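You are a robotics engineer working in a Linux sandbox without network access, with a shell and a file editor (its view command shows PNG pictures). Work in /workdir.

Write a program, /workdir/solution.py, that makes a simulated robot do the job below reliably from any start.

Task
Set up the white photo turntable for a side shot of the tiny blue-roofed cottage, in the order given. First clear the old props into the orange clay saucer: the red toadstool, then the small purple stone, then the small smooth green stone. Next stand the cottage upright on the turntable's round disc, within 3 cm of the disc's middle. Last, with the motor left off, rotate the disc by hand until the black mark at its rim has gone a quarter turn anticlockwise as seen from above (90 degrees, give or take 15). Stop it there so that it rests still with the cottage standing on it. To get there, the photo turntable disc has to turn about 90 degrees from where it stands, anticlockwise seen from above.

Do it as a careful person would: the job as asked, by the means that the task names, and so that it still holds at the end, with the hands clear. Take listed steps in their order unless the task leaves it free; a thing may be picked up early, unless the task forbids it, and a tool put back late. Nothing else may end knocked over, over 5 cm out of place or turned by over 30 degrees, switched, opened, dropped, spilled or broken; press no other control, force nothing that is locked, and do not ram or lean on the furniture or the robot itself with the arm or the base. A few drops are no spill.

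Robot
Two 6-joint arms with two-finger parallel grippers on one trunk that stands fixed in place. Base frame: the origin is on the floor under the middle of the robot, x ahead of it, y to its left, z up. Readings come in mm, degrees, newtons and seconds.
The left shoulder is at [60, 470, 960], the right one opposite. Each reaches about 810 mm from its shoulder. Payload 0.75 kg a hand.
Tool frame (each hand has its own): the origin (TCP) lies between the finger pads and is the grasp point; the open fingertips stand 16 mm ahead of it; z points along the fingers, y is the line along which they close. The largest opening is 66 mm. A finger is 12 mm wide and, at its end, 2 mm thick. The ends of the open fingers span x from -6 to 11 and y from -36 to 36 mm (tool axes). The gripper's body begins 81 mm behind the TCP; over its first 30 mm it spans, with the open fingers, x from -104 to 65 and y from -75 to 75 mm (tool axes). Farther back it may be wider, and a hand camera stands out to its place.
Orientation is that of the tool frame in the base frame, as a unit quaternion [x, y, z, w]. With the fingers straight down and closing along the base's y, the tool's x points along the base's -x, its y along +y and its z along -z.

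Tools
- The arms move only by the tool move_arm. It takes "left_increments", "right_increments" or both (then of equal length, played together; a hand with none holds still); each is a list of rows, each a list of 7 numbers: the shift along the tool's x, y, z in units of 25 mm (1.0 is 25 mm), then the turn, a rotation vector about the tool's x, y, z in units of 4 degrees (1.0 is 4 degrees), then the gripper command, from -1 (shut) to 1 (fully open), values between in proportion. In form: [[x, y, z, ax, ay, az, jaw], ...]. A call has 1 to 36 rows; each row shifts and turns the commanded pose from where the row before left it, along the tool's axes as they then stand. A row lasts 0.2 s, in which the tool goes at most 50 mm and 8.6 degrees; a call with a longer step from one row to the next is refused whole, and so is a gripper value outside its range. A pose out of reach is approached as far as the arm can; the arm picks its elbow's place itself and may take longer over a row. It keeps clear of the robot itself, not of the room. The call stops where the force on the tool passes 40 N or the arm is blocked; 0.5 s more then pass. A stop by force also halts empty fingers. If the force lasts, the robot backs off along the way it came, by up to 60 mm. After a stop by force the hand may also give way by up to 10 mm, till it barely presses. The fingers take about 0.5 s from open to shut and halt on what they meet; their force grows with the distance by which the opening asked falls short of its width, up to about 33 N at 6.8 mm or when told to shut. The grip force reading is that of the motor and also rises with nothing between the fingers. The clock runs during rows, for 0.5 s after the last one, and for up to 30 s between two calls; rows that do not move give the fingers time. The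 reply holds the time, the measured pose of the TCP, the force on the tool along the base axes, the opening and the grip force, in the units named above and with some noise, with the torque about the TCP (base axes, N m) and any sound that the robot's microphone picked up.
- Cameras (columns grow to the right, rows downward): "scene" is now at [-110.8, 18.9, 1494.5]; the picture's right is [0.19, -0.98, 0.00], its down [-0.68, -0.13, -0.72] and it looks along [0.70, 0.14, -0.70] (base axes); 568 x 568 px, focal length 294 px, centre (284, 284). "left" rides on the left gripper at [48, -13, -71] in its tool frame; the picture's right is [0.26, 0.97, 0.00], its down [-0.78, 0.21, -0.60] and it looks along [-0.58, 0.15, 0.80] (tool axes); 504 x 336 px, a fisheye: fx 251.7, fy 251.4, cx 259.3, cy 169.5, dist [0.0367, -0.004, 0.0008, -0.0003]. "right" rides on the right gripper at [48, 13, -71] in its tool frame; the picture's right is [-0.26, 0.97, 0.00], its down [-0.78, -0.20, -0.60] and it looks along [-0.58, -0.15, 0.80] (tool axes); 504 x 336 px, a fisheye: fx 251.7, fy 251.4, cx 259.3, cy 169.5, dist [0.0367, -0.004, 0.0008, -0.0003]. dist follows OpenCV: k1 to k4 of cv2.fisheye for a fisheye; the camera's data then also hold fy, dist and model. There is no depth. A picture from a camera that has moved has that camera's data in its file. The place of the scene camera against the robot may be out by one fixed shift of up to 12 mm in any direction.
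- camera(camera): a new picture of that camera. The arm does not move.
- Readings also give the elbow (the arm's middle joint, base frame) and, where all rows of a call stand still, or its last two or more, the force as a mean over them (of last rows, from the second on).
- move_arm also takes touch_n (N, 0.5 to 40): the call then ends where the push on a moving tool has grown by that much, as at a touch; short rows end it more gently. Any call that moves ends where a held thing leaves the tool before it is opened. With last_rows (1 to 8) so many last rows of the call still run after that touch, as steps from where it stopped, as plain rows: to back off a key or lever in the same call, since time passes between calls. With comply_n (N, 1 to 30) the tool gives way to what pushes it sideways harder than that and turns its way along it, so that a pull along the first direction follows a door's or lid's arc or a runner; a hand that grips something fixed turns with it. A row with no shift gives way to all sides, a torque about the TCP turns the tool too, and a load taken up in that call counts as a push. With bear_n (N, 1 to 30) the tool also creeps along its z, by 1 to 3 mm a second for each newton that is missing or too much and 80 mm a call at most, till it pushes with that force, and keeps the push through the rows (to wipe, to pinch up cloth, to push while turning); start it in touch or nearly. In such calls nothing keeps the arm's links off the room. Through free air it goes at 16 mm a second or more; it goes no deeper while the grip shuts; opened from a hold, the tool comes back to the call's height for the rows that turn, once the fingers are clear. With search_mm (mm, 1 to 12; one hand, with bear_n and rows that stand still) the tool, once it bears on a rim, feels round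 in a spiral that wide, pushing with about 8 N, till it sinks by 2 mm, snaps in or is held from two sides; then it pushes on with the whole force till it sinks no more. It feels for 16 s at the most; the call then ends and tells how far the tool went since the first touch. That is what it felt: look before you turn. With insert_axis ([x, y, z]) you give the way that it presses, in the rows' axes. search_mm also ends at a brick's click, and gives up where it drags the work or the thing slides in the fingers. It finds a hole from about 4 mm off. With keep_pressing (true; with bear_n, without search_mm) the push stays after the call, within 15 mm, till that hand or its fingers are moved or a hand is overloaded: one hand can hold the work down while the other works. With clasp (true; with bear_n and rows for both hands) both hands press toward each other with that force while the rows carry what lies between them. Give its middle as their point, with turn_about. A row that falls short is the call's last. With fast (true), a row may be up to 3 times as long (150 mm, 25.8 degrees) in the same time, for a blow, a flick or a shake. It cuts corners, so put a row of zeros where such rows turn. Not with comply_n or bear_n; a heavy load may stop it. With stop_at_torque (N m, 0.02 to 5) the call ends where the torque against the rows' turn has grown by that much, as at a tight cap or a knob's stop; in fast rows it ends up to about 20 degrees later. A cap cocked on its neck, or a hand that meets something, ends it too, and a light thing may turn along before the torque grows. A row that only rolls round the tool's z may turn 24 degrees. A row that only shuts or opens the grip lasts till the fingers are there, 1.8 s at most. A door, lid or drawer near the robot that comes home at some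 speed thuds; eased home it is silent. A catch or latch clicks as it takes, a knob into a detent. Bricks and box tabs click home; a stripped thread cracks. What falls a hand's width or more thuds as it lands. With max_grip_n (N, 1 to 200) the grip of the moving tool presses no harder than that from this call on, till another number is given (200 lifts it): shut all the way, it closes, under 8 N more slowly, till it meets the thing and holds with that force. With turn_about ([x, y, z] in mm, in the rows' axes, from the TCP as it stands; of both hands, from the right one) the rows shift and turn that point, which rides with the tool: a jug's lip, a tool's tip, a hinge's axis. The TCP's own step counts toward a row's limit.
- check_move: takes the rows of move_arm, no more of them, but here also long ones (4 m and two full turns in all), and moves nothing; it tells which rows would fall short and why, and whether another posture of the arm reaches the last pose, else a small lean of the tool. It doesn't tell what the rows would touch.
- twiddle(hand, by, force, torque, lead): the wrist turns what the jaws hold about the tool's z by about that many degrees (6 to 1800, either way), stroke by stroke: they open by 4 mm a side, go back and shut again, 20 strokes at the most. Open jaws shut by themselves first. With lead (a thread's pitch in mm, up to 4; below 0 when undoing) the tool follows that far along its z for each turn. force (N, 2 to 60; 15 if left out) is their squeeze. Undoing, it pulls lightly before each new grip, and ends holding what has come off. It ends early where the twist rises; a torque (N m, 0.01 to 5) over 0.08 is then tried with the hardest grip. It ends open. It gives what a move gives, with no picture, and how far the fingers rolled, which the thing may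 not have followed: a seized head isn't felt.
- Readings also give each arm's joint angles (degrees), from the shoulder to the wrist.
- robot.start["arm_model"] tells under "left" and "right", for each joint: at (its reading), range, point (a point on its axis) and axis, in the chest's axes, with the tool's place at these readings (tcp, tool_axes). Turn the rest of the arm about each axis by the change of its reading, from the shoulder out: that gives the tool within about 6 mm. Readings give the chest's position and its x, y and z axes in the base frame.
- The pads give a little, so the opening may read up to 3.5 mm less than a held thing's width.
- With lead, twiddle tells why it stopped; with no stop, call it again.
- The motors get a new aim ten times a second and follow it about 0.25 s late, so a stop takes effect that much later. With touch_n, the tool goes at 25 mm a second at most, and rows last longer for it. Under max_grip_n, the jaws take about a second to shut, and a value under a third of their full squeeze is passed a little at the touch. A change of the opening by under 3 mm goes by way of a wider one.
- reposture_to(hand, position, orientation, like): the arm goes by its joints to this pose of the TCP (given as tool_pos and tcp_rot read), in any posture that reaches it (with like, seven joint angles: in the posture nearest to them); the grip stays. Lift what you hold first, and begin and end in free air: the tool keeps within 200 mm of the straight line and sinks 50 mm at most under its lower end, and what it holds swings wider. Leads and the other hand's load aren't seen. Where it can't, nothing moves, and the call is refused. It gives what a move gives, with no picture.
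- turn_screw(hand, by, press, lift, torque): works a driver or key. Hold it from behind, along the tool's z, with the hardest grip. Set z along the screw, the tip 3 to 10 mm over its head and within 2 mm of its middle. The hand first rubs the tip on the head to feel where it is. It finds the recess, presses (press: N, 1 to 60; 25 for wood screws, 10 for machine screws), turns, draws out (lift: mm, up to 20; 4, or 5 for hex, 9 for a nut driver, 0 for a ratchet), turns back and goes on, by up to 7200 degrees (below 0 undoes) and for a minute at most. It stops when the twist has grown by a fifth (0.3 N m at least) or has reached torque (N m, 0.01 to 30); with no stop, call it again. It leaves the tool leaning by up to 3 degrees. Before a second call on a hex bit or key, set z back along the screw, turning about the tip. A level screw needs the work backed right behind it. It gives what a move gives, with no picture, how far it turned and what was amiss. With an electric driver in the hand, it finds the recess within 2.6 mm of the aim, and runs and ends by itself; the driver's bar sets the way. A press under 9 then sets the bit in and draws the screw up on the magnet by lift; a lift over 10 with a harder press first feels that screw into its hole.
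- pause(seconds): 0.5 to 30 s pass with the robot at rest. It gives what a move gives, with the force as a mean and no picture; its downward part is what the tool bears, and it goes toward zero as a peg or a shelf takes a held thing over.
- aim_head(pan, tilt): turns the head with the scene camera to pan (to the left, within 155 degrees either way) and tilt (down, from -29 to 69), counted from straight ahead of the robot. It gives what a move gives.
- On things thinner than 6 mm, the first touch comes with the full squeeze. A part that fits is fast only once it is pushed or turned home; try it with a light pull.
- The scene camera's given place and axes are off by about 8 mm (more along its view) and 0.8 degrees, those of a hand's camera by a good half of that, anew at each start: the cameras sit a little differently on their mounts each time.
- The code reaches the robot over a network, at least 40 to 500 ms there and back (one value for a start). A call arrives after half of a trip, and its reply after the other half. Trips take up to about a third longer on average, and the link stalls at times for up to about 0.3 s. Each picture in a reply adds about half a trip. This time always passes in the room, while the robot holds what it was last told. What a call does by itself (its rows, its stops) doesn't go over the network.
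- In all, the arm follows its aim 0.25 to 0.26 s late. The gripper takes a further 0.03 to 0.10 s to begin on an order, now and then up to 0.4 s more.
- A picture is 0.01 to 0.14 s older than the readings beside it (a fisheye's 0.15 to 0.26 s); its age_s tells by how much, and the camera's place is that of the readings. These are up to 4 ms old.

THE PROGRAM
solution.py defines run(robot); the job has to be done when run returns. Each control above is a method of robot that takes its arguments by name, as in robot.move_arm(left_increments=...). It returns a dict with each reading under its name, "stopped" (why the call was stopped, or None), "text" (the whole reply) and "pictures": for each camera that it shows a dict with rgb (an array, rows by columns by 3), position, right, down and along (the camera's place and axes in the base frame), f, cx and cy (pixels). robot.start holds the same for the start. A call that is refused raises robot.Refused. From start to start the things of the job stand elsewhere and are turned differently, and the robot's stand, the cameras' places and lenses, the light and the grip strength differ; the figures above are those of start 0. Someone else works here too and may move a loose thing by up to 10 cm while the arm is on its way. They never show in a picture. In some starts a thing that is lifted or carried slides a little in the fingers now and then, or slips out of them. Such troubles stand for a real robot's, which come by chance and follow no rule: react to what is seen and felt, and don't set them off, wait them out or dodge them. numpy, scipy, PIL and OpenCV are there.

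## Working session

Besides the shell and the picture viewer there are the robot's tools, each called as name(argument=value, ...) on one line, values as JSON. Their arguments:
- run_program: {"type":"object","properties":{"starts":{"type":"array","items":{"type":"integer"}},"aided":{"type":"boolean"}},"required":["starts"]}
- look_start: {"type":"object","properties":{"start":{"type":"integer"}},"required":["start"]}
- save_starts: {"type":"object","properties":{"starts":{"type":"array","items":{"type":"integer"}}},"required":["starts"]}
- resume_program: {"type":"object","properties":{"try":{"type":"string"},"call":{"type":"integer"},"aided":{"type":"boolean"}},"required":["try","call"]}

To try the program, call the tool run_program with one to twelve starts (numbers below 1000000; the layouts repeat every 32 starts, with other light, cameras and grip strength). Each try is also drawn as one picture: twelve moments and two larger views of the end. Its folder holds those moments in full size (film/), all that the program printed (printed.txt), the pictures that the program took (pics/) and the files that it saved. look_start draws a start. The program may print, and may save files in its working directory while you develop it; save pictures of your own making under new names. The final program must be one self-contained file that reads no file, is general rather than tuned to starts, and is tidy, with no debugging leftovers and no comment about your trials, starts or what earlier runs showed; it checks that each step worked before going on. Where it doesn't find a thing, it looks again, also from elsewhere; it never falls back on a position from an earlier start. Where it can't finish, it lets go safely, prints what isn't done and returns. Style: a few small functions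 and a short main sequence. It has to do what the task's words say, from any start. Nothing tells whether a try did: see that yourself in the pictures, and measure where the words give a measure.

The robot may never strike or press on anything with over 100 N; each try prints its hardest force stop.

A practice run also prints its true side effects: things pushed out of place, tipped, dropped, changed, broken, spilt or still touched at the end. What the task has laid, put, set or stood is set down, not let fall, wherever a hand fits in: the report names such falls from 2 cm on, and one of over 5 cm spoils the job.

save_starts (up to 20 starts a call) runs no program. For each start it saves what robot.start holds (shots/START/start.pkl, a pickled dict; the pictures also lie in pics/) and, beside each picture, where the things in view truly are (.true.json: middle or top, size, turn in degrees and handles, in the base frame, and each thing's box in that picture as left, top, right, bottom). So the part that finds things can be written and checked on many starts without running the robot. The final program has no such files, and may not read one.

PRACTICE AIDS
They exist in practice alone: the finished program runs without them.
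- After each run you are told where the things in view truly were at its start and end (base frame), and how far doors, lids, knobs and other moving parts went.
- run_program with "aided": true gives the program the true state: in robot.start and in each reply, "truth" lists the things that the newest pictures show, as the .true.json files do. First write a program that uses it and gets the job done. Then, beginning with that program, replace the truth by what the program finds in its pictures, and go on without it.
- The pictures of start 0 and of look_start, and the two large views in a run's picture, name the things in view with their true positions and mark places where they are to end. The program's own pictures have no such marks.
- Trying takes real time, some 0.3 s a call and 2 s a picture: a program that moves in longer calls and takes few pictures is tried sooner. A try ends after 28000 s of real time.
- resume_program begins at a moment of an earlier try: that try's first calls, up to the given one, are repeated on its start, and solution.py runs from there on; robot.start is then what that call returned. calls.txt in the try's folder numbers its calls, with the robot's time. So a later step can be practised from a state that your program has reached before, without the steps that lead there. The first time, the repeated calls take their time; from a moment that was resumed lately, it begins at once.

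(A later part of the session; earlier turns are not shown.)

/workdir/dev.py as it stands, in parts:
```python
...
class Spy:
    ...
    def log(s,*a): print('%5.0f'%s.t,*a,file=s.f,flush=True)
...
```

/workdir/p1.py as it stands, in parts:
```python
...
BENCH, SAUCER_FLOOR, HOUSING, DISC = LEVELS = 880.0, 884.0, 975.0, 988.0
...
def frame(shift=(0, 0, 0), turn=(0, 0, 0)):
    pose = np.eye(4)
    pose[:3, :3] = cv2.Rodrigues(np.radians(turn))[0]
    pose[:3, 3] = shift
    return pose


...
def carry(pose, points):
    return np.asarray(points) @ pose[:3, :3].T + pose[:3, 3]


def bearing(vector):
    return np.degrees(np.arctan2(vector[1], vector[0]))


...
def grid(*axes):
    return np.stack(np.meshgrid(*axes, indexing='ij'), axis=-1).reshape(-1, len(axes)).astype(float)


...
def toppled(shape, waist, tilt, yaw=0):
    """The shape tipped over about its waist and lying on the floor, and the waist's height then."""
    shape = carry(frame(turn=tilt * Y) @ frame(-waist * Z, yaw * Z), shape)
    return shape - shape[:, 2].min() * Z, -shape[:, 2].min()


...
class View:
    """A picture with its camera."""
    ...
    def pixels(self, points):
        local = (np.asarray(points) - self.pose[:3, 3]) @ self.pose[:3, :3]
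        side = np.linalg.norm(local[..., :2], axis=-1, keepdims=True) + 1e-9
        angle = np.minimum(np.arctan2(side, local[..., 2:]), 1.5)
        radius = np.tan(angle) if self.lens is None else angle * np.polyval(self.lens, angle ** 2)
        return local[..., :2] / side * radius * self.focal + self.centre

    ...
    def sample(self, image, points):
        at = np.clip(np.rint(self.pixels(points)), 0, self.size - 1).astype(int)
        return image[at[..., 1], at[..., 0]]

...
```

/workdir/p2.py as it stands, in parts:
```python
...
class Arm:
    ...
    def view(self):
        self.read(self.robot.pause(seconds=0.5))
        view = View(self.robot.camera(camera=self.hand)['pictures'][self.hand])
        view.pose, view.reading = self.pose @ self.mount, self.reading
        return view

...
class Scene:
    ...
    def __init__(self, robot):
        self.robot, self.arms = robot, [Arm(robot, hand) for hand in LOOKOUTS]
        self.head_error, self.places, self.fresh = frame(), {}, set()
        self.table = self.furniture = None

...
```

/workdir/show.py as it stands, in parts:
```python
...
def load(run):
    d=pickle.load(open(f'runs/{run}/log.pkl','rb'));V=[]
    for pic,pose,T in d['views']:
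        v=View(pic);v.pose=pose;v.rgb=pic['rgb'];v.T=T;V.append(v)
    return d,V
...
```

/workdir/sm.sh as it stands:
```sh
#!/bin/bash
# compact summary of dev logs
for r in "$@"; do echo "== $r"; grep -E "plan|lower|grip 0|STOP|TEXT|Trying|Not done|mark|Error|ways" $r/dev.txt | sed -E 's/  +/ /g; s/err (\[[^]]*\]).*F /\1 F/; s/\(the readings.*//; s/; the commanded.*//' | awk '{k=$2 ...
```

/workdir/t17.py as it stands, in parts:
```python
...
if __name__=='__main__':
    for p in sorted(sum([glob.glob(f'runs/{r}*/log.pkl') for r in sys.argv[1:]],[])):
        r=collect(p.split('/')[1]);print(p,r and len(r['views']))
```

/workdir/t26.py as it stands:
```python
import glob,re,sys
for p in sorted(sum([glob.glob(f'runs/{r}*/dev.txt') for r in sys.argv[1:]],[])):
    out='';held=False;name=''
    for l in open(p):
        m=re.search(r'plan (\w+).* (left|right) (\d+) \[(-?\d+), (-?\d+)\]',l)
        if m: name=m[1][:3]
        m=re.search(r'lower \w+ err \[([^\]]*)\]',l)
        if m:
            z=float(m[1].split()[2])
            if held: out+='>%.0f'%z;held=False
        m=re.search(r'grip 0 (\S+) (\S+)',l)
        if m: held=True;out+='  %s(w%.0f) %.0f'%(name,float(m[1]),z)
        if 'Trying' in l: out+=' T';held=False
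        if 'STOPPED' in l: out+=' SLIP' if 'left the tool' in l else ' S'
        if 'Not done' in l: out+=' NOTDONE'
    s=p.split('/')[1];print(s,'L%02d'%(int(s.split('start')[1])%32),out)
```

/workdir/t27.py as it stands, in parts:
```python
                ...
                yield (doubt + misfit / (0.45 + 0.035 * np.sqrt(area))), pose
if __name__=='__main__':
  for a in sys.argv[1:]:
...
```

```bash
cd /workdir && python t26.py 016; ./sm.sh runs/016_start219 | tail -32; tail -25 runs/016_start219/dev.txt | cut -c1-200
```

```text
016_start193 L01   red(w0) 0 T  red(w25) 0>2  pur(w20) 0>2  gre(w24) -0>3  cot(w35) -2>1  fal(w34) 1>-1  fal(w35) -0>5  cot(w29) 1>2
016_start195 L03   red(w26) 1>1  pur(w19) 1>2 S  gre(w24) 0>1  cot(w35) 1>4
016_start204 L12   red(w26) 1>3  pur(w20) 2>3  gre(w27) 2>9  cot(w36) -1>1
016_start215 L23   red(w26) -0>1  pur(w20) 1>2  gre(w24) -0>8 T T T T T T T T T T NOTDONE
016_start219 L27   red(w21) 1>-0  pur(w19) 1>1  pur(w20) 1>2  gre(w30) -1 SLIP T  cot(w28) -1 SLIP T NOTDONE
016_start223 L31   red(w23) 2>2  pur(w21) 2>4  gre(w24) 0>1  cot(w28) 1>-0  cot(w0) 23 T  cot(w30) -1 SLIP T  cot(w28) -1>1  cot(w29) 0 S S S T S  cot(w28) 1>2  cot(w28) 0>21  fal(w29) 0>5  cot(w35) 1>2
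== runs/016_start219
 79 plan red toadstool 5.9 left 300 [55, 0] 55 [ 492. -134. 884.] 79 31
 92 lower left [0.3 0.9 1.2] F[11.9, 0.9, 3.0]
 94 grip 0 21.4 18.4 [ 583. 332. 1011.3]
 98 plan red toadstool 4.1 left 300 [55, 0] 55 [ 492. -134. 884.] 78 31
 111 lower left [-0.1 0.8 -0.1] F[9.8, -22.4, -0.6]
 127 plan purple stone 7.2 left 0 [25, 0] 25 [420. -20. 880.] 52 53
 147 lower left [0.7 0.2 0.7] F[17.6, -10.3, 9.0]
 150 grip 0 19.2 17.6 [ 573.3 270.5 1007.6]
 153 plan purple stone 6.4 left 0 [25, 0] 25 [420. -20. 880.] 0 53
 167 lower left [0.6 1. 1.1] F[11.2, -13.5, 2.9]
 175 plan purple stone 1.9 right 165 [20, 0] 20 [ 470. -100. 884.] 54 46
 199 lower right [-0. 0.2 1.4] F[11.1, 10.7, 3.2]
 202 grip 0 20.2 16.4 [420. -14. 897.8]
 205 plan purple stone 1.1 right 165 [20, 0] 20 [ 470. -100. 884.] 0 46
 205 ways [52. 71. 78. 92.]
 216 lower right [1.4 0.1 1.5] F[11.2, 7.1, 4.6]
 224 plan green stone 3.1 right 210 [30, 0] 20 [ 460. -128. 884.] 37 76
 224 ways [56. 75. 83. 95.]
 241 lower right [-0.2 0.5 -1. ] F[16.1, 15.5, 3.6]
 243 grip 0 30.4 17.4 [565.5 -47.4 897. ]
 247 plan green stone 1.3 right 210 [30, 0] 20 [ 460. -128. 884.] 31 76
 247 ways [49. 55. 59. 64.]
 250 STOPPED stopped in row 6 (right hand): the held thing left the tool
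 250 Trying again: something slipped out of the right hand
 256 plan cottage 2.1 left 0 [25, 0] 25 [540. 267. 988.] 38 69
 277 lower left [-0.4 -0.4 -0.7] F[12.8, -20.0, 1.9]
 279 grip 0 28.5 17.6 [475.7 15.1 905.5]
 283 STOPPED stopped in row 4 (left hand): the held thing left the tool
 283 Trying again: something slipped out of the left hand
 339 Not done: the cottage is nowhere to be seen
  223    grip 56 56.0 0.0 [ 480.4 -119.6  960.6]
  224       TRUE tumbled amethyst [470.0, -103.0, 893.0] -51.0 0
  224    look 24 sau[ 478. -121.  880.]0 gre[567. -49. 880.]172 cot[471.  21. 880.]178 red[ 484. -126.  884.]0 pur[ 470. -102.  884.]-50
  224    plan green stone 3.1 right 210 [30, 0] 20 [ 460. -128.  884.] 37 76
  224    ways [56. 75. 83. 95.]
  234    look 25 gre[567. -47. 880.]161
  241    lower right err [-0.2  0.5 -1. ] [-0.3 -0.3 -0.2] lag [-0.1 -1.7 -0.  -0.1 -0.2  0. ] F [16.1, 15.5, 3.6]
  243    grip 0 30.4 17.4 [565.5 -47.4 897. ]
  247    lift 30.4 [536.1 -52.7 957.6]
  247    plan green stone 1.3 right 210 [30, 0] 20 [ 460. -128.  884.] 31 76
  247    ways [49. 55. 59. 64.]
  250 STOPPED stopped in row 6 (right hand): the held thing left the tool; the commanded pose is now the measured one
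  250 Trying again: something slipped out of the right hand
  256       TRUE tumbled amethyst [471.0, -102.0, 893.0] -50.0 0
  256       TRUE tumbled jade [459.0, -125.0, 894.0] 94.0 18
  256    look 26 pur[ 472. -102.  884.]150 cot[473.  15. 880.]-3 sau[ 475. -122.  880.]0 gre[ 462. -126.  884.]59
  256    plan cottage 2.1 left 0 [25, 0] 25 [540. 267. 988.] 38 69
  269    look 27 pur[ 474. -106.  884.]122 cot[474.  14. 880.]-3 sau[ 477. -121.  880.]0 red[ 486. -128.  884.]0
  277    lower left err [-0.4 -0.4 -0.7] [ 0.4 -0.1 -0.1] lag [ 0.3 -1.5 -0.9  0.5  0.4  0.2] F [12.8, -20.0, 1.9]
  279    grip 0 28.5 17.6 [475.7  15.1 905.5]
  283 STOPPED stopped in row 4 (left hand): the held thing left the tool; the commanded pose is now the measured one
  283 Trying again: something slipped out of the left hand
  290       TRUE tiny cottage [408.0, -35.0, 892.0] -59.0 135
  339    votes [0, 0, 0]
  339 Not done: the cottage is nowhere to be seen
```

View /workdir/runs/016_start219/film.png

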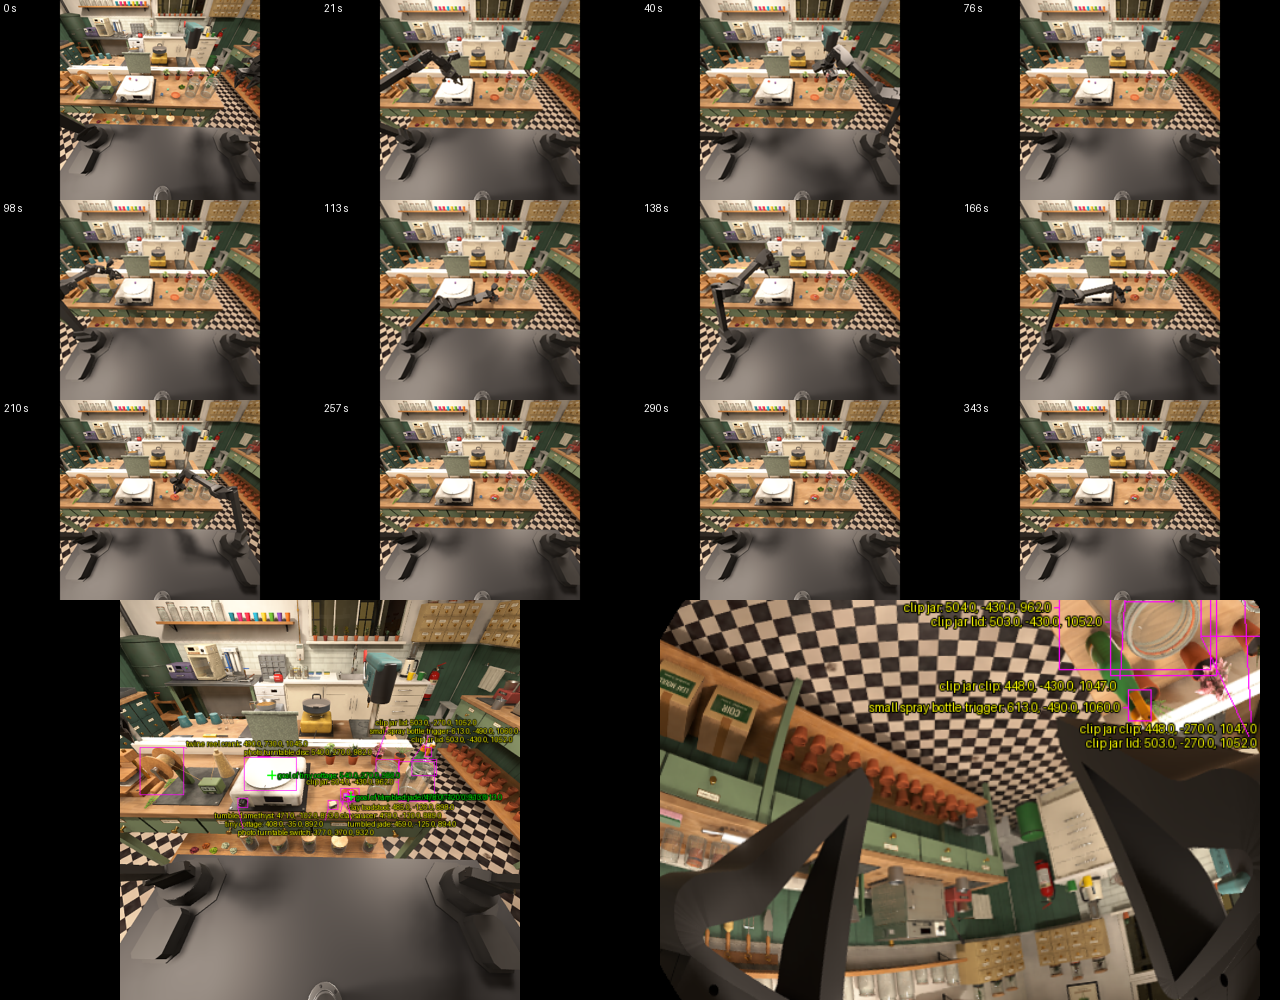

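```bash
cd /workdir && python t26.py 011 012 013 014 | grep -c SLIP; python t26.py 0 | grep SLIP | cut -c1-200; awk '$1>=268 && $1<=286' runs/016_start219/trace.txt | cut -c1-190; echo; awk '$1>=225' runs/016_start193/dev.txt | grep -E "cottage|cot|fal|votes|lower|grip 0|lift" | sed -E 's/  +/ /g' | cut -c1-150 | head -60
```

```text
0
010_start95 L31   red(w23) 0>15  pur(w21) 15>6  gre(w24) -1>1  cot(w37) 4 SLIP T T T T T T T T NOTDONE
016_start219 L27   red(w21) 1>-0  pur(w19) 1>1  pur(w20) 1>2  gre(w30) -1 SLIP T  cot(w28) -1 SLIP T NOTDONE
016_start223 L31   red(w23) 2>2  pur(w21) 2>4  gre(w24) 0>1  cot(w28) 1>-0  cot(w0) 23 T  cot(w30) -1 SLIP T  cot(w28) -1>1  cot(w29) 0 S S S T S  cot(w28) 1>2  cot(w28) 0>21  fal(w29) 0>5  cot(w35) 1
268.7 l aim [-58.1  52.1  37.9  27.   73.5 -52.5] lag [ 0.3 -0.7  0.1  0.3 -0.2  0.4] raw [41.6 49. ] p [447.7  13.6 963.1] F [ 4 -6  6] w 56.0
272.2 l aim [-55.9  58.2  32.8  26.3  71.7 -50.7] lag [ 0.4 -0.2 -1.7  0.1  0.3  0.6] raw [47.2 45.7] p [471.5  12.5 925.3] F [-17  25  -3] w 56.0
273.2 l aim [-55.9  56.8  35.9  26.8  69.2 -51.7] lag [ 0.4 -1.5 -0.5  0.4  0.2  0.2] raw [47.1 47.6] p [472.2  11.2 916.6] F [ 12 -19   4] w 56.0
274.6 l aim [-55.9  56.7  38.3  27.1  66.5 -52.6] lag [ 0.3 -1.5 -0.   0.6 -0.3 -0.2] raw [47.1 49.5] p [472.9  11.4 908.1] F [ 10 -17   4] w 56.0
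275.6 l aim [-55.8  56.6  38.7  27.5  66.2 -52.7] lag [ 0.4 -1.7 -0.1  0.5 -0.1  0. ] raw [47.  50.1] p [474.3  12.2 905.7] F [ 12 -18   3] w 56.0
276.6 l aim [-55.7  56.6  38.1  27.4  66.6 -52.4] lag [ 0.3 -1.5 -0.9  0.5  0.4  0.2] raw [47.  50.2] p [475.   13.4 905.4] F [ 13 -20   2] w 56.0
279.0 l aim [-55.7  56.6  38.1  27.4  66.6 -52.4] lag [ 0.2 -1.4 -1.   0.4  0.3 -0. ] raw [47.  50.2] p [475.7  15.1 905.5] F [ 12 -16   2] w 28.5
280.8 l aim [-56.   56.5  32.9  26.2  72.1 -50.3] lag [ 0.1 -1.9 -2.   0.2  0.8  0.5] raw [47.1 46.2] p [472.7  15.2 923.1] F [-6 10 -9] w 28.5
283.4 l aim [-58.   51.6  39.   26.1  73.1 -51.8] lag [0. 0. 0. 0. 0. 0.] raw [40.4 50.2] p [447.5  16.4 967.9] F [ 5 -8  3] w 0.0
284.8 l aim [-58.   46.   33.4  25.4  80.3 -49.1] lag [ 0.1 -1.8 -0.1 -0.3 -0.2  0.3] raw [36.6 44.8] p [ 440.    26.1 1033.5] F [-1  3 -9] w 0.0
286.0 l aim [-57.9  40.5  34.   25.2  85.7 -47.3] lag [ 0.3 -1.  -0.3 -0.4  0.9  0.5] raw [30.4 45.3] p [ 424.6   47.9 1086.1] F [ 14 -24   9] w 0.0

 232 look 26 pur[349. 57. 884.]107 cot[507. -29. 880.]-138 sau[364. 36. 880.]0 gre[459. 32. 880.]-65
 238 lower right err [ 0.3 -1.1 -0.2] [-0.2 0.5 0. ] lag [ 0.1 -1.7 0. 0.4 -0.6 -0.2] F [16.5, 15.0, 4.8]
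 241 grip 0 23.9 17.4 [458. 29.9 898.6]
 245 lift 23.9 [456.6 -0.8 959.1]
 257 lower right err [1.5 1.3 3.4] [-0.5 -1.4 0.3] lag [ 0.2 -1.4 0.5 0.1 -0.2 -0.5] F [11.8, 19.6, 7.3]
 262 lift 34.9 [330.4 5.6 964.3]
 274 look 29 sau[355. 36. 880.]0 gre[346. 28. 884.]44 cot[508. -29. 880.]-145 red[374. 22. 884.]0 pur[352. 54. 884.]148
 274 plan cottage 3.2 left 90 [35, 0] 30 [489. 268. 988.] 40 86
 287 look 30 cot[509. -34. 880.]41
 295 lower left err [-0.9 0.5 -2.4] [0.1 0.4 0.3] lag [ 0. -1.8 -1. -0.1 -0. 0. ] F [4.9, -6.4, -1.5]
 297 grip 0 35.0 18.1 [509.6 -34.7 906.9]
 301 lift 35.0 [487.1 -8.8 970.9]
 301 plan cottage 0.8 left 90 [35, 0] 30 [489. 268. 988.] 0 86
 313 lower left err [ 0.1 -0.3 1.2] [-0.3 -0.3 0.2] lag [ 0.2 -1.2 0.1 -0.3 -0.3 0. ] F [9.5, -3.5, 5.4]
 318 lift 46.0 [ 468.3 287.9 1077.7]
 321 TRUE tiny cottage [486.0, 273.0, 1006.0] -135.0 0
 321 look 31 cot[488. 270. 988.]44
 380 votes [np.float64(2.1), np.float64(0.5), np.float64(2.2)]
 385 look 44 sau[355. 36. 880.]0 gre[346. 29. 884.]32 fal[491. 276. 988.]137 red[374. 22. 884.]0 pur[352. 54. 884.]148
 385 plan fallen cottage 2.5 left 180 [40, 0] 20 [411. 313. 994.] 96 64
 396 look 45 fal[496. 263. 988.]135
 396 plan fallen cottage 2.5 left 180 [40, 0] 20 [411. 313. 994.] 93 64
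 405 look 46 fal[493. 268. 988.]135
 411 lower left err [0.8 0.1 1.3] [-0. 0.1 0.1] lag [-0.1 -1.3 0.3 -0.6 -0.5 0.4] F [9.5, -2.2, 4.1]
 413 grip 0 33.8 18.2 [ 494.4 268.4 1009.5]
 417 lift 33.8 [ 466.4 295. 1071.6]
 417 plan fallen cottage 1.3 left 180 [40, 0] 20 [411. 313. 994.] 94 64
 431 lower left err [ 0.2 -0.4 -0.8] [0.2 0.4 0.1] lag [ 0.1 -1. -0.1 -0. -0. -0. ] F [9.8, -5.2, 5.3]
 436 lift 44.9 [ 429.6 293.9 1068.9]
 439 TRUE tiny cottage [410.0, 320.0, 1003.0] -145.0 81
 439 look 47 fal[416. 310. 988.]124
 497 votes [np.float64(1.4), np.float64(0.6), np.float64(2.2)]
 503 look 60 sau[356. 36. 880.]0 gre[346. 29. 884.]-146 fal[415. 317. 988.]-55 red[374. 22. 884.]0 pur[352. 54. 884.]148
 503 plan fallen cottage 2.2 left 0 [-20, 0] 50 [411. 313. 994.] 67 113
 516 look 61 fal[412. 316. 988.]-55
 522 lower left err [ 0.3 -0.5 -0.4] [0.4 0.7 0.4] lag [ 0.1 -1. 0.1 0.1 -0.2 -0.1] F [7.7, -5.5, 5.0]
 525 grip 0 35.0 18.7 [ 414.4 311.9 1004.6]
 528 lift 35.0 [ 426.7 295.4 1065. ]
 528 plan fallen cottage 1.7 left 0 [-20, 0] 50 [411. 313. 994.] 67 113
 544 lower left err [ 1.7 -0.7 5.1] [ 0.9 -0.6 -0.1] lag [-0. -0.5 0.6 -0.6 0. -0.2] F [7.3, -7.2, 9.4]
 550 lift 46.1 [ 366.6 301.7 1075.6]
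 554 TRUE tiny cottage [408.0, 312.0, 1006.0] -75.0 0
 554 look 62 fal[423. 315. 988.]15
 612 votes [np.float64(3.7), np.float64(0.0), np.float64(2.4)]
 620 look 75 sau[356. 36. 880.]0 gre[346. 28. 884.]-135 cot[412. 314. 988.]130 red[374. 22. 884.]0 pur[352. 54. 884.]148
 620 plan cottage 0.4 left 180 [10, 0] 10 [489. 268. 988.] 88 66
 629 look 76 cot[409. 310. 988.]103
 629 plan cottage 0.5 left 180 [10, 0] 10 [489. 268. 988.] 86 66
 636 look 77 cot[409. 310. 988.]-75
 641 lower left err [-0.3 0.1 0.6] [-0.3 0.2 0.1] lag [ 0.2 -1. -0.1 -0.4 -0.3 0.2] F [8.0, -3.1, 4.4]
 644 grip 0 28.6 18.9 [ 409.2 307.4 1013.3]
 648 lift 28.6 [ 407.2 319.2 1070.4]
 648 plan cottage 0.2 left 180 [10, 0] 10 [489. 268. 988.] 77 66
 657 lower left err [ 0.5 -0.2 1.6] [-0.2 -0.4 -0.1] lag [ 0.2 -1.3 0.4 -0.4 -0.5 0.4] F [7.4, -2.3, 4.8]
 662 lift 39.5 [ 481.4 270.5 1072.1]
 666 TRUE tiny cottage [489.0, 270.0, 1006.0] -29.0 0
 666 look 78 red[374. 24. 884.]0 cot[490. 268. 988.]-29
 724 votes [np.float64(4.0), np.float64(0.4), np.float64(1.2)]
 749 lower left err [0.4 0.5 0.4] [-0.1 0.1 0.1] lag [-0. -1.1 0. -0. -0.2 -0.2] F [9.4, -1.3, 5.0]
 760 lift 0.0 [ 389.2 235. 1066.7]
```

```bash
cd /workdir && grep -E "TRUE tiny|plan|votes" runs/016_start215/dev.txt | sed -E 's/  +/ /g; s/np.float64//g' | cut -c1-150 | head -16; echo; awk '$1>=205' runs/016_start223/dev.txt | grep -E "TRUE tiny|plan (cot|fal)|votes|lower|grip 0|Trying|STOP" | sed -E 's/  +/ /g; s/np.float64//g; s/err (\[[^]]*\]).*F /\1 F/; s/; the comm.*//' | cut -c1-130 | head -70; cat t28.py
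```

```text
 5 TRUE tiny cottage [683.0, -83.0, 898.0] 22.0 0
 72 plan red toadstool 1.8 left 0 [30, 0] 30 [504. -2. 884.] 84 42
 89 plan red toadstool 1.2 left 0 [30, 0] 30 [504. -2. 884.] 84 42
 114 plan purple stone 7.3 left 345 [20, 0] 10 [488. 31. 884.] 54 20
 122 plan purple stone 7.4 left 345 [20, 0] 10 [488. 31. 884.] 50 20
 138 plan purple stone 6.6 left 345 [20, 0] 10 [488. 31. 884.] 0 20
 164 plan green stone 2.7 right 15 [10, 0] 20 [476. 2. 884.] 57 34
 185 plan green stone 1.7 right 15 [10, 0] 25 [480. 6. 884.] 56 40
 189 plan green stone 1.6 right 15 [10, 0] 25 [470. 5. 884.] 56 44
 213 plan cottage 14.9 right 0 [55, 15] 52 [466. -83. 880.] 28 50
 234 TRUE tiny cottage [732.0, -21.0, 898.0] 21.0 0
 234 plan cottage inf left 0 [-20, 0] 20 [591. 272. 988.] 0 0
 290 votes [(6.9), (1.5), (1.9)]
 301 plan cottage inf left 0 [-20, 0] 20 [591. 272. 988.] 0 0
 353 votes [(6.1), (1.4), (1.9)]
 363 plan cottage inf left 0 [-20, 0] 20 [591. 272. 988.] 0 0

 238 lower right [0.4 0.3 0. ] F[10.4, 4.4, 3.5]
 241 grip 0 24.0 18.5 [ 477.7 -246.6 898.8]
 257 lower right [0.6 0.8 1.4] F[7.5, 9.3, 5.5]
 273 plan cottage 15.2 right 0 [25, 0] 25 [ 426. -186. 880.] 44 76
 300 lower right [-0. -0.7 0.8] F[16.6, 8.2, 3.3]
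 302 grip 0 27.8 18.2 [ 631.4 -212.4 903.8]
 306 plan cottage 14.3 right 0 [25, 0] 25 [ 426. -186. 880.] 43 76
 326 lower right [ 0.3 -0. -0.2] F[9.6, 5.7, 2.3]
 334 TRUE tiny cottage [434.0, -191.0, 898.0] -60.0 0
 395 votes [(9.4), (2.0), (1.7)]
 408 plan cottage 10.5 left 180 [55, 0] 50 [586. 169. 988.] 20 64
 436 lower left [-0.2 -0.3 23.1] F[-0.8, -1.3, 2.0]
 439 grip 0 0.0 18.0 [ 430.8 -200.2 933.1]
 440 Trying again: the fingers missed the cottage
 448 TRUE tiny cottage [429.0, -189.0, 898.0] -54.0 0
 499 votes [(9.2), (1.8), (1.6)]
 513 plan cottage 11.6 left 165 [55, 0] 50 [586. 169. 988.] 24 64
 547 lower left [-0.6 0. -1. ] F[16.2, -23.7, 0.1]
 549 grip 0 30.4 18.3 [ 423.6 -194.4 908.8]
 552 STOPPED stopped in row 6 (left hand): the held thing left the tool
 552 Trying again: something slipped out of the left hand
 559 TRUE tiny cottage [431.0, -198.0, 898.0] -66.0 0
 610 votes [(9.5), (2.2), (1.5)]
 622 plan cottage 14.4 right 0 [0, 0] 0 [ 426. -186. 880.] 76 73
 648 lower right [ 0.1 -0.4 -0.8] F[9.3, 7.3, 3.5]
 650 grip 0 27.8 18.4 [ 422.5 -191.4 903.9]
 654 plan cottage 13.5 right 0 [0, 0] 0 [ 426. -186. 880.] 76 73
 669 lower right [0.9 0.5 0.9] F[11.1, 10.3, 6.3]
 677 TRUE tiny cottage [434.0, -189.0, 898.0] -61.0 0
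 737 votes [(9.1), (2.0), (1.8)]
 749 plan cottage 9.9 left 180 [55, 0] 50 [586. 169. 988.] 20 64
 783 lower left [0.7 0.4 0. ] F[2.0, -2.7, -1.0]
 785 grip 0 28.8 18.1 [ 428.8 -193.2 906. ]
 789 STOPPED stopped in row 3 (left hand): the force on the tool passed its limit at 40 N (the readings are from after the stop)
 792 STOPPED stopped in row 10 (left hand): the force on the tool passed its limit at 40 N (the readings are from after the stop)
 794 STOPPED stopped in row 8 (left hand): the force on the tool passed its limit at 40 N (the readings are from after the stop)
 794 Trying again: the left arm is held up
 796 STOPPED stopped in row 2 (left hand): the force on the tool passed its limit at 40 N (the readings are from after the stop)
 808 lower left [ 0.6 -2.7 24.6] F[-4.3, 4.3, -2.3]
 823 TRUE tiny cottage [435.0, -191.0, 898.0] -60.0 0
 875 votes [(9.4), (2.0), (1.7)]
 886 plan cottage 14.7 right 180 [0, 0] 0 [ 426. -186. 880.] 74 73
 912 lower right [0.3 0.2 1. ] F[9.1, 7.6, 3.6]
 914 grip 0 28.2 18.2 [ 431. -193.6 905.2]
 918 plan cottage 14.1 right 180 [0, 0] 0 [ 426. -186. 880.] 74 73
 938 lower right [1.1 0.6 1.7] F[13.0, 10.2, 7.8]
 946 TRUE tiny cottage [433.0, -188.0, 898.0] 120.0 0
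 1006 votes [(9.5), (1.9), (2.0)]
 1018 plan cottage 8.5 left 180 [55, 0] 50 [586. 169. 988.] 23 64
 1047 lower left [0.1 0.2 0.5] F[13.1, -22.3, -0.3]
 1049 grip 0 28.4 18.4 [ 427.5 -192. 901. ]
 1053 plan cottage 1.8 left 180 [55, 0] 50 [586. 169. 988.] 19 64
 1063 lower left [ 1.9 0.2 20.8] F[19.3, -5.2, 9.5]
 1072 TRUE tiny cottage [593.0, 173.0, 1006.0] 121.0 84
 1129 votes [(0.1), (3.7), (2.6)]
 1135 plan fallen cottage 3.3 left 180 [50, 0] 20 [508. 214. 991.] 55 47
 1146 plan fallen cottage 3.3 left 180 [50, 0] 20 [508. 214. 991.] 67 47
 1161 lower left [ 0.3 -0.3 0.4] F[12.2, -3.7, 3.2]
 1163 grip 0 28.8 18.3 [ 585.7 175.2 1010.2]
 1167 plan fallen cottage 1.6 left 180 [50, 0] 20 [508. 214. 991.] 64 47
 1181 lower left [0.9 0.3 4.6] F[15.2, -12.1, 14.1]
 1191 TRUE tiny cottage [512.0, 211.0, 1006.0] 45.0 0
 1251 votes [(4.8), (0.6), (2.2)]
 1251 plan cottage 2.1 left 180 [30, 0] 30 [586. 169. 988.] 50 47
 1267 TRUE tiny cottage [528.0, 131.0, 1006.0] 55.0 0
 1267 plan cottage 2.7 left 270 [30, 0] 30 [586. 169. 988.] 58 47
 1282 lower left [0.4 0.1 0.8] F[12.4, -7.6, 5.1]
 1284 grip 0 35.0 18.1 [ 525.5 128.5 1013.8]
 1288 plan cottage 0.9 left 270 [30, 0] 30 [586. 169. 988.] 58 47
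 1297 lower left [0.6 0.1 1.6] F[4.1, -2.3, -0.2]
from t19 import *
import time
for a in sys.argv[1:]:
    run,i0=a.split(':');i0=int(i0);d,V=load(run)
    class R: start=d['start']
    sc=Scene(R);sc.table=d['table'];T=V[i0+3].T['tiny cottage'];sc.views=lambda:V[i0:i0+12];t=time.time()
    print(run,T['centre'],T['yaw'],T['tilt'],end='');f=sc.examine_cottage();p=sc.places[f]
    print('       ',f.name,p[:3,3],round(bearing(p[:,0])),round(time.time()-t))
```

```bash
cd /workdir && cat > crop.py <<'E'
# crop.py RUN:first[:n] ... -> rows of crops round the true cottage
import sys,pickle,glob
from p2 import *
rows=[]
for a in sys.argv[1:]:
    r,f,*n=a.split(':');L=pickle.load(open(glob.glob(f'runs/*{r}/log.pkl')[-1],'rb'));row=[]
    V=L['views'][int(f):int(f)+12];c=np.array(V[-1][2]['tiny cottage']['centre'])
    for pic,pose,T in V:
        v=View(pic);v.pose=pose;p=v.pixels(c);s=int(np.clip(38*v.focal[0]/np.linalg.norm(c-pose[:3,3]),10,120))
        im=cv2.getRectSubPix(pic['rgb'],(2*s,2*s),tuple(map(float,p)));row.append(cv2.resize(im,(130,130),interpolation=cv2.INTER_CUBIC))
    rows.append(np.hstack(row+[0*row[0]]*(12-len(row))))
cv2.imwrite('v/a.png',np.vstack(rows)[...,::-1])
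E
python crop.py 193:32 193:48 193:63 219:28 219:3 215:30
```

```text
(no output)
```

View /workdir/v/a.png

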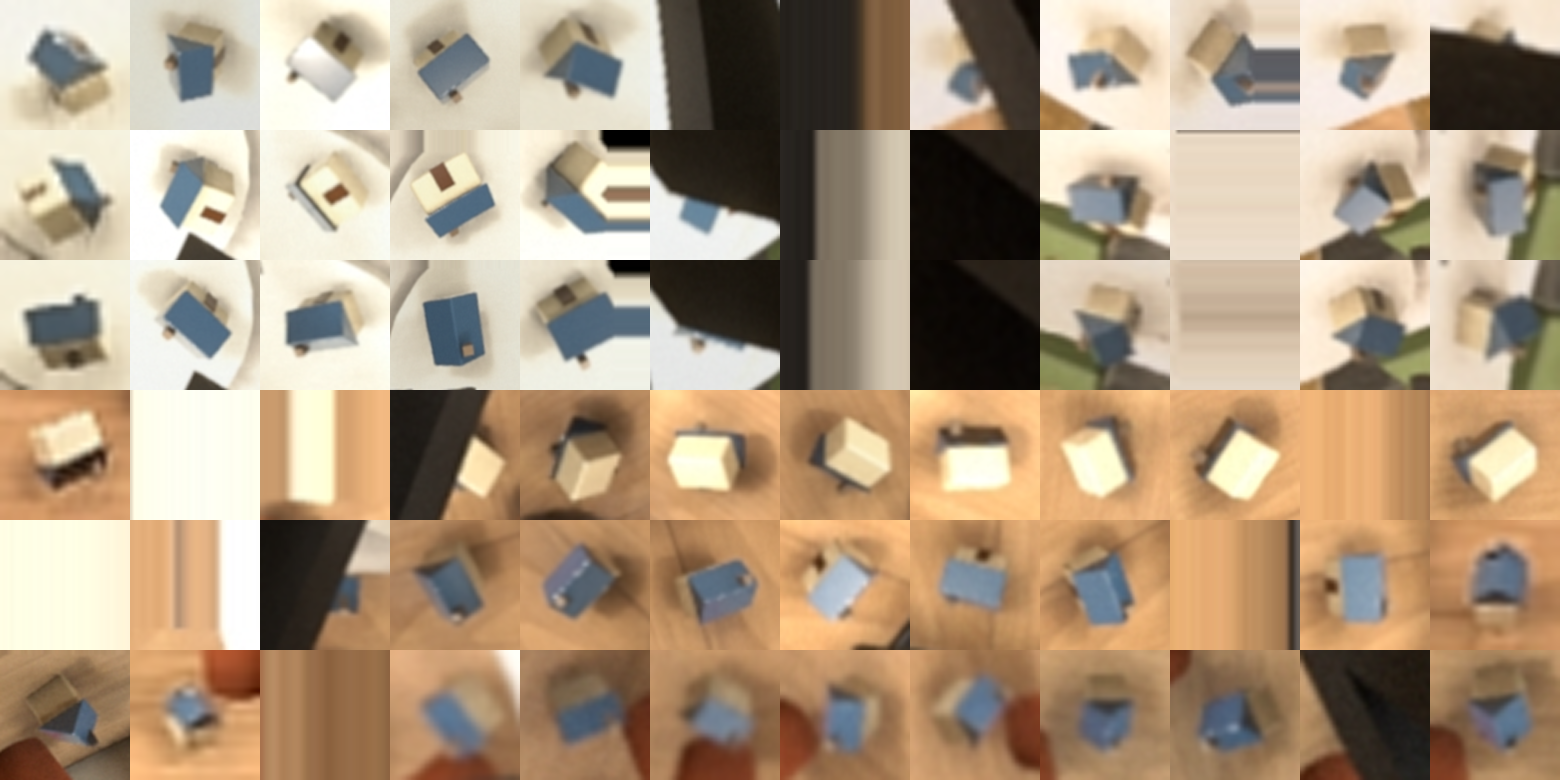

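```bash
cd /workdir && cp p1.py old/p1_d.py && cp p2.py old/p2_d.py && cat > mkset.py <<'E'
# cache tours with the cottage's truth: sets/NAME.pkl
import sys,pickle,glob,re,os
from p2 import *
os.makedirs('sets',exist_ok=True)
for p in sorted(sum([glob.glob(f'runs/{r}*/log.pkl') for r in sys.argv[1:]],[])):
    L=pickle.load(open(p,'rb'));V=L['views'];kind=''.join('h' if 'dist' not in pic else 'a' for pic,_,_ in V)
    for i in [3]+[m.start() for m in re.finditer('ha{11}',kind) if m.start()>5]:
        W=V[i:i+12];T=W[-1][2]
        if len(W)<12 or np.linalg.norm(np.subtract(W[4][2]['tiny cottage']['centre'],T['tiny cottage']['centre']))>2: continue
        pickle.dump(dict(views=[w[:2] for w in W],T=T,table=L['table'],furniture=L['furniture'],start=L['start']),open('sets/%s_%03d.pkl'%(p.split('/')[1].replace('start',''),i),'wb'))
E
python mkset.py 013 014 015 016; ls sets | wc -l; df -h . | tail -1; python - <<'E'
import pickle,glob
for p in sorted(glob.glob('/workdir/sets/*')):
    t=pickle.load(open(p,'rb'))['T']['tiny cottage']
    if t['tilt']>5 or t['centre'][2]>950: print(p[14:],t['centre'],t['yaw'],t['tilt'],t['size'])
print(t)
E
cat runs/015*/printed.txt | head; ls runs/015*
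```

```text
54
/dev/vda        252G  3.9G   78G   5% /
015_160_022.pkl [444.0, 20.0, 895.0] 4.0 84 [36.0, 30.0, 37.0]
015_162_021.pkl [-9029.0, 106096.0, -59986.0] 124.0 42 [36.0, 30.0, 37.0]
015_166_022.pkl [507.0, 125.0, 902.0] 1.0 21 [36.0, 30.0, 37.0]
015_169_021.pkl [347.0, 22.0, 895.0] -1.0 84 [36.0, 30.0, 37.0]
016_193_032.pkl [486.0, 273.0, 1006.0] -135.0 0 [36.0, 30.0, 37.0]
016_193_048.pkl [410.0, 320.0, 1003.0] -145.0 81 [36.0, 30.0, 37.0]
016_193_063.pkl [408.0, 312.0, 1006.0] -75.0 0 [36.0, 30.0, 37.0]
016_193_079.pkl [489.0, 270.0, 1006.0] -29.0 0 [36.0, 30.0, 37.0]
016_195_030.pkl [437.0, 118.0, 1006.0] -31.0 0 [36.0, 30.0, 37.0]
016_204_029.pkl [438.0, 320.0, 1006.0] -105.0 0 [36.0, 30.0, 37.0]
016_219_028.pkl [408.0, -35.0, 892.0] -59.0 135 [36.0, 30.0, 37.0]
016_223_119.pkl [593.0, 173.0, 1006.0] 121.0 84 [36.0, 30.0, 37.0]
016_223_135.pkl [512.0, 211.0, 1006.0] 45.0 0 [36.0, 30.0, 37.0]
016_223_150.pkl [590.0, 171.0, 1006.0] 61.0 0 [36.0, 30.0, 37.0]
{'name': 'tiny cottage', 'centre': [590.0, 171.0, 1006.0], 'size': [36.0, 30.0, 37.0], 'yaw': 61.0, 'tilt': 0, 'foot_top_z': [988.0, 1025.0]}
runs/015_start160:
calls.txt
dev.txt
film
film.png
log.pkl
pics
printed.txt
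solution.py
trace.txt

runs/015_start162:
calls.txt
dev.txt
film
film.png
log.pkl
pics
printed.txt
solution.py
trace.txt

runs/015_start166:
calls.txt
dev.txt
film
film.png
log.pkl
pics
printed.txt
solution.py
trace.txt

runs/015_start169:
calls.txt
dev.txt
film
film.png
log.pkl
pics
printed.txt
solution.py
trace.txt
```

```bash
cd /workdir && cat > t30.py <<'E'
import sys,pickle,glob,time,types
from p2 import *
from numpy.lib.stride_tricks import sliding_window_view
np.set_printoptions(precision=2,suppress=True,linewidth=200)
WALLS=grid((-16,16),(-12,12),(0,19))
RF=np.vstack([grid((-18,18),(-15,15),[19]),grid((-18,18),[0],[34])])
def skin(*parts):
    cells=grid(range(-18,19),range(-15,16),range(35));P=[];F=[]
    for number,part in enumerate(parts):
        planes=np.unique(ConvexHull(part).equations.round(3),axis=0)
        depth=cells@planes[:,:3].T+planes[:,3]
        on=abs(depth.max(axis=1)+0.5)<0.6
        P.append(cells[on]);F.append(6*number+depth[on].argmax(axis=1))
    return np.vstack(P),np.hstack(F)
SKIN,FACES=skin(WALLS,RF)
FORMS=[toppled(SKIN,17,t,y) for t,y in((0,0),(84,0),(82,90),(135,90))]
YAWS=np.arange(0,360,10)
def cutout(view,centre,half):
    ahead=centre-view.pose[:3,3];axes=frame(turn=bearing(ahead)*Z)@frame(turn=np.degrees(np.arccos(ahead[2]/np.linalg.norm(ahead)))*Y)
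    axes=axes[:3,:3]
    pts=centre+1.5*grid(range(-half,half+1),range(-half,half+1),[0])@axes.T
    return view.sample(view.rgb,pts).reshape(2*half+1,2*half+1,3),axes
def explained(view,centre,shapes,play):
    im,axes=cutout(view,centre,17+play)
    im=im-np.median(im,axis=(0,1))
    masks=np.full((len(shapes),35,35),-1)
    for mask,shape in zip(masks,shapes):
        x,y,z=(shape@axes/1.5+17.5).astype(np.int8).T;order=np.argsort(-z,kind='stable')
        mask[x[order],y[order]]=FACES[order]
    masks=(masks.reshape(-1,1,35*35)==np.arange(11)[:,None]).astype(np.float32)
    windows=sliding_window_view(im,(35,35),(0,1)).reshape(-1,35*35).astype(np.float32)
    sums=(masks.reshape(-1,35*35)@windows.T).reshape(len(shapes),11,-1)
    share=(sums**2/(masks.sum(axis=2,keepdims=True)+1)).sum(axis=1).reshape(len(shapes),2*play+1,2*play+1,3).sum(axis=3)
    return share/((im**2).sum()+NOISE*im.size),axes
NOISE=20
def load(p):
    d=pickle.load(open(p,'rb'));V=[]
    for pic,pose in d['views']:
        v=View(pic);v.pose=pose;v.rgb=pic['rgb'].astype(np.float32);V.append(v)
    return d,V
def classify(V,foot,play=9,power=2,slack=5):
    shapes=[carry(frame(turn=y*Z),s-15*Z) for s,w in FORMS for y in YAWS]
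    shifts=grid(np.arange(-9,10,1.5),np.arange(-9,10,1.5),[0]);score=0;best=[]
    for v in V:
        share,axes=explained(v,foot+15*Z,shapes,play)
        x,y,_=np.rint(shifts@axes/1.5+play).astype(int).T
        score=score+maximum_filter(share,(1,slack,slack))[:,x,y]**power+0.2*share[:,x,y]**power;best.append(share.max())
    score=score.reshape(len(FORMS),len(YAWS),-1);f,y,s=np.unravel_index(score.argmax(),score.shape)
    return f,YAWS[y],foot+shifts[s],score.max(axis=(1,2)),np.array(best)
if __name__=='__main__':
  rng=np.random.default_rng(0)
  for p in sorted(sum([glob.glob(f'sets/{a}*') for a in sys.argv[1:]],[])):
    d,V=load(p);T=d['T']['tiny cottage'];c=np.array(T['centre']);t0=time.time()
    if c[2]<0: continue
    foot=np.r_[c[:2]+rng.uniform(-4,4,2),DISC if c[2]>950 else BENCH]
    f,y,s,sc,b=classify(V,foot)
    print(p[5:-4],T['tilt'],T['yaw'],'->',f,y,(s-c)[:2].round(),sc,(b*10).astype(int),'%.0fs'%(time.time()-t0),flush=True)
E
OMP_NUM_THREADS=1 python t30.py 015 016_193 016_195 016_204 016_219 016_223_1
```

```text
Traceback (most recent call last):
  File "/workdir/t30.py", line 56, in <module>
    f,y,s,sc,b=classify(V,foot)
               ~~~~~~~~^^^^^^^^
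  File "/workdir/t30.py", line 45, in classify
    share,axes=explained(v,foot+15*Z,shapes,play)
               ~~~~~~~~~^^^^^^^^^^^^^^^^^^^^^^^^^
  File "/workdir/t30.py", line 29, in explained
    mask[x[order],y[order]]=FACES[order]
    ~~~~^^^^^^^^^^^^^^^^^^^
IndexError: index 35 is out of bounds for axis 0 with size 35
```

```bash
cd /workdir && sed -i 's/17+play/20+play/; s/35,35/41,41/g; s/35\*35/41*41/g; s/+17.5/+20.5/' t30.py && OMP_NUM_THREADS=1 python t30.py 015 016_193 016_195 016_204 016_219 016_223_1
```

```text
015_160_003 0 -2.0 -> 0 0 [4. 4.] [2.24 1.77 2.   2.18] [2 3 4 5 5 5 2 4 2 0 3 5] 1s
015_160_022 84 4.0 -> 2 270 [4. 5.] [0.47 0.45 0.63 0.49] [2 2 2 2 3 2 2 2 2 3 3 2] 1s
015_162_003 0 -133.0 -> 3 140 [-6.  9.] [4.83 4.3  4.68 5.1 ] [1 5 5 7 7 7 7 7 6 0 7 5] 1s
015_166_003 0 -142.0 -> 3 130 [-8.  8.] [3.74 3.57 3.71 3.96] [1 4 7 5 2 6 6 7 4 1 7 6] 1s
015_166_022 21 1.0 -> 2 280 [-7. 12.] [0.5  0.61 0.77 0.66] [2 0 2 2 3 3 3 2 2 3 2 1] 1s
015_169_003 0 -1.0 -> 3 90 [-0.  5.] [4.32 3.78 3.95 4.34] [0 4 5 7 7 6 5 6 6 1 6 6] 1s
015_169_021 84 -1.0 -> 2 270 [1. 1.] [0.94 0.94 1.29 0.98] [4 1 3 1 3 3 4 4 3 3 1 3] 1s
016_193_003 0 -139.0 -> 3 130 [-7.  2.] [3.94 3.61 3.97 4.3 ] [3 4 5 5 3 6 6 6 7 0 7 6] 1s
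016_193_032 0 -135.0 -> 0 220 [-2. -3.] [4.27 3.86 4.07 4.24] [8 8 7 8 8 1 1 2 2 5 4 2] 1s
016_193_048 81 -145.0 -> 2 310 [-2.  1.] [0.74 0.73 0.88 0.8 ] [5 2 2 3 2 3 2 2 2 2 1 1] 1s
016_193_063 0 -75.0 -> 0 100 [ 1. -2.] [1.99 1.69 1.82 1.84] [7 4 6 4 4 3 2 2 3 3 3 3] 1s
016_193_079 0 -29.0 -> 0 150 [-2. -2.] [4.34 3.71 3.67 4.01] [6 8 7 8 7 1 1 1 2 5 4 2] 1s
016_195_003 0 33.0 -> 3 120 [2. 5.] [2.69 2.42 2.64 2.81] [3 2 3 4 7 4 6 6 5 4 3 5] 1s
016_195_030 0 -31.0 -> 0 150 [ 5. -2.] [5.12 4.32 4.58 4.86] [7 7 7 5 7 3 4 3 4 8 6 4] 1s
016_204_003 0 -114.0 -> 0 70 [ 1. -2.] [1.41 1.09 1.27 1.4 ] [2 3 2 1 6 2 3 2 2 2 2 6] 1s
016_204_029 0 -105.0 -> 0 250 [ 0. -2.] [3.28 2.92 3.16 3.25] [6 7 6 8 5 4 3 1 2 5 3 1] 1s
016_219_003 0 -4.0 -> 3 90 [-1.  3.] [1.9  1.73 1.88 2.01] [0 3 2 6 6 5 1 2 5 1 2 4] 1s
016_219_028 135 -59.0 -> 3 210 [ 0. -2.] [3.17 2.17 2.98 4.22] [6 1 2 4 3 5 6 7 7 6 1 7] 1s
016_223_104 0 120.0 -> 0 120 [-8.  2.] [1.46 1.09 1.19 1.28] [3 3 2 1 3 3 3 4 3 4 0 3] 1s
016_223_119 84 121.0 -> 1 120 [-6. -1.] [3.18 3.95 3.17 3.19] [6 7 7 8 6 4 2 3 2 5 3 3] 1s
016_223_135 0 45.0 -> 0 50 [-5.  0.] [2.23 1.89 2.1  2.2 ] [7 6 7 3 4 2 2 0 3 2 3 2] 1s
016_223_150 0 61.0 -> 0 240 [-7.  0.] [4.83 3.83 4.37 4.65] [8 8 7 8 6 3 2 3 4 5 4 4] 1s
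```

```bash
cd /workdir && cat > t31.py <<'E'
from t30 import *
import t30
def evidence(view,pts):
    red,blue,light=[view.sample(im,pts) for im in (view.red,view.blue,np.log(view.rgb[...,0]+8))]
    red,blue,light=[a-np.median(a) for a in (red,blue,light)]
    roof=np.clip(np.minimum((blue-red)/0.5,-light/0.3),0,1)
    wall=np.clip(np.hypot(np.minimum(red,0),blue)/0.25,0,1)*(1-roof)*(red<0.2)
    return np.stack([roof,WW*wall],axis=-1).astype(np.float32)
WW=0.7
def explained(view,centre,shapes,play):
    ahead=centre-view.pose[:3,3];axes=(frame(turn=bearing(ahead)*Z)@frame(turn=np.degrees(np.arccos(ahead[2]/np.linalg.norm(ahead)))*Y))[:3,:3]
    half=20+play
    im=evidence(view,centre+1.5*grid(range(-half,half+1),range(-half,half+1),[0])@axes.T).reshape(2*half+1,2*half+1,2)
    IMS.append(im);out=[]
    for shape in shapes:
        x,y,z=(shape@axes/1.5+20.5).astype(np.int8).T;order=np.argsort(-z,kind='stable')
        mask=np.zeros((41,41,2),np.float32);mask[x[order],y[order]]=np.array([(0,WW*0.7),(1,0)])[FACES[order]//6]
        out.append(cv2.matchTemplate(im,mask,cv2.TM_CCOEFF_NORMED))
    return np.maximum(out,0),axes
t30.explained=explained
if __name__=='__main__':
  rng=np.random.default_rng(0);rows=[]
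  for p in sorted(sum([glob.glob(f'sets/{a}*') for a in sys.argv[1:]],[])):
    d,V=load(p);T=d['T']['tiny cottage'];c=np.array(T['centre']);t0=time.time();IMS=[]
    if c[2]<0: continue
    foot=np.r_[c[:2]+rng.uniform(-4,4,2),DISC if c[2]>950 else BENCH]
    f,y,s,sc,b=classify(V,foot,power=4)
    print(p[5:-4],T['tilt'],T['yaw'],'->',f,y,(s-c)[:2].round(),sc,(b*10).astype(int),'%.0fs'%(time.time()-t0),flush=True)
    if T['tilt']>5 or len(rows)<2: rows.append(np.hstack(IMS))
  im=np.vstack(rows);cv2.imwrite('v/a.png',cv2.resize(np.dstack([im[...,0],im[...,1],im[...,1]])*255,None,fx=2,fy=2))
E
OMP_NUM_THREADS=1 python t31.py 015 016_193 016_195 016_204 016_219 016_223_1
```

```text
015_160_003 0 -2.0 -> 0 0 [4. 4.] [6.02 2.67 2.36 0.61] [1 6 7 8 8 8 8 9 8 1 8 8] 2s
015_160_022 84 4.0 -> 1 270 [2. 2.] [0.27 0.81 0.79 0.11] [6 1 1 2 5 6 6 4 3 6 3 4] 2s
015_162_003 0 -133.0 -> 0 50 [-3.  5.] [6.12 2.05 3.92 0.95] [2 8 8 8 8 6 8 9 8 1 9 7] 2s
015_166_003 0 -142.0 -> 0 40 [-4.  3.] [6.56 2.62 3.53 0.87] [2 8 8 8 8 8 8 8 7 2 8 8] 2s
015_166_022 21 1.0 -> 0 0 [-3.  5.] [1.63 1.05 1.01 0.15] [6 2 2 1 6 7 6 7 6 7 4 4] 2s
015_169_003 0 -1.0 -> 0 0 [3. 1.] [7.19 2.9  3.25 1.11] [1 8 8 8 8 8 8 9 9 2 9 8] 2s
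015_169_021 84 -1.0 -> 2 270 [ 1. -1.] [0.29 0.84 1.13 0.29] [6 0 2 1 5 6 6 4 6 5 1 5] 2s
016_193_003 0 -139.0 -> 0 40 [-4. -3.] [6.1  2.63 3.68 0.88] [3 8 8 6 8 8 8 9 8 2 9 8] 2s
016_193_032 0 -135.0 -> 0 50 [1. 0.] [1.99 0.51 1.05 0.33] [6 7 4 8 7 2 2 4 6 5 5 2] 2s
016_193_048 81 -145.0 -> 2 310 [-2. -1.] [0.44 1.21 1.52 0.17] [6 7 5 8 6 2 1 2 5 1 5 5] 2s
016_193_063 0 -75.0 -> 0 110 [ 1. -0.] [2.54 0.76 1.3  0.15] [7 7 7 8 7 2 1 2 5 2 6 5] 2s
016_193_079 0 -29.0 -> 0 150 [-0. -2.] [2.86 0.73 0.79 0.11] [4 7 7 8 7 2 2 6 8 6 7 2] 2s
016_195_003 0 33.0 -> 0 40 [ 5. -1.] [5.31 2.54 3.05 0.63] [6 4 7 8 8 7 8 8 8 6 8 7] 2s
016_195_030 0 -31.0 -> 0 150 [ 7. -2.] [4.   0.83 1.34 0.2 ] [6 7 6 8 8 2 2 2 8 8 8 8] 2s
016_204_003 0 -114.0 -> 0 70 [-2. -2.] [3.72 1.1  2.58 0.53] [8 4 6 8 6 1 7 8 4 8 8 6] 2s
016_204_029 0 -105.0 -> 0 70 [ 2. -2.] [2.84 0.76 1.71 0.39] [7 7 8 8 5 4 3 5 3 7 6 0] 2s
016_219_003 0 -4.0 -> 0 0 [-1. -3.] [5.11 2.19 2.35 0.62] [1 3 2 8 8 8 7 8 9 1 9 7] 2s
016_219_028 135 -59.0 -> 3 210 [ 2. -3.] [0.04 0.42 0.42 2.83] [6 1 4 2 7 7 8 6 7 7 2 7] 2s
016_223_104 0 120.0 -> 0 120 [-8.  2.] [6.48 2.34 2.44 0.34] [8 3 7 6 8 8 8 8 9 9 0 9] 2s
016_223_119 84 121.0 -> 1 100 [-6. -4.] [0.53 2.57 2.08 0.55] [6 7 6 7 8 7 2 2 6 4 6 6] 2s
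016_223_135 0 45.0 -> 0 40 [-5. -1.] [2.4  0.63 1.04 0.3 ] [6 8 7 8 6 3 1 2 5 1 6 5] 2s
016_223_150 0 61.0 -> 0 60 [-5. -1.] [3.6  0.77 1.48 0.62] [6 7 8 8 7 7 2 2 7 6 6 7] 2s[ WARN:0@40.646] global loadsave.cpp:1063 imwrite_ Unsupported depth image for selected encoder is fallbacked to CV_8U.
```

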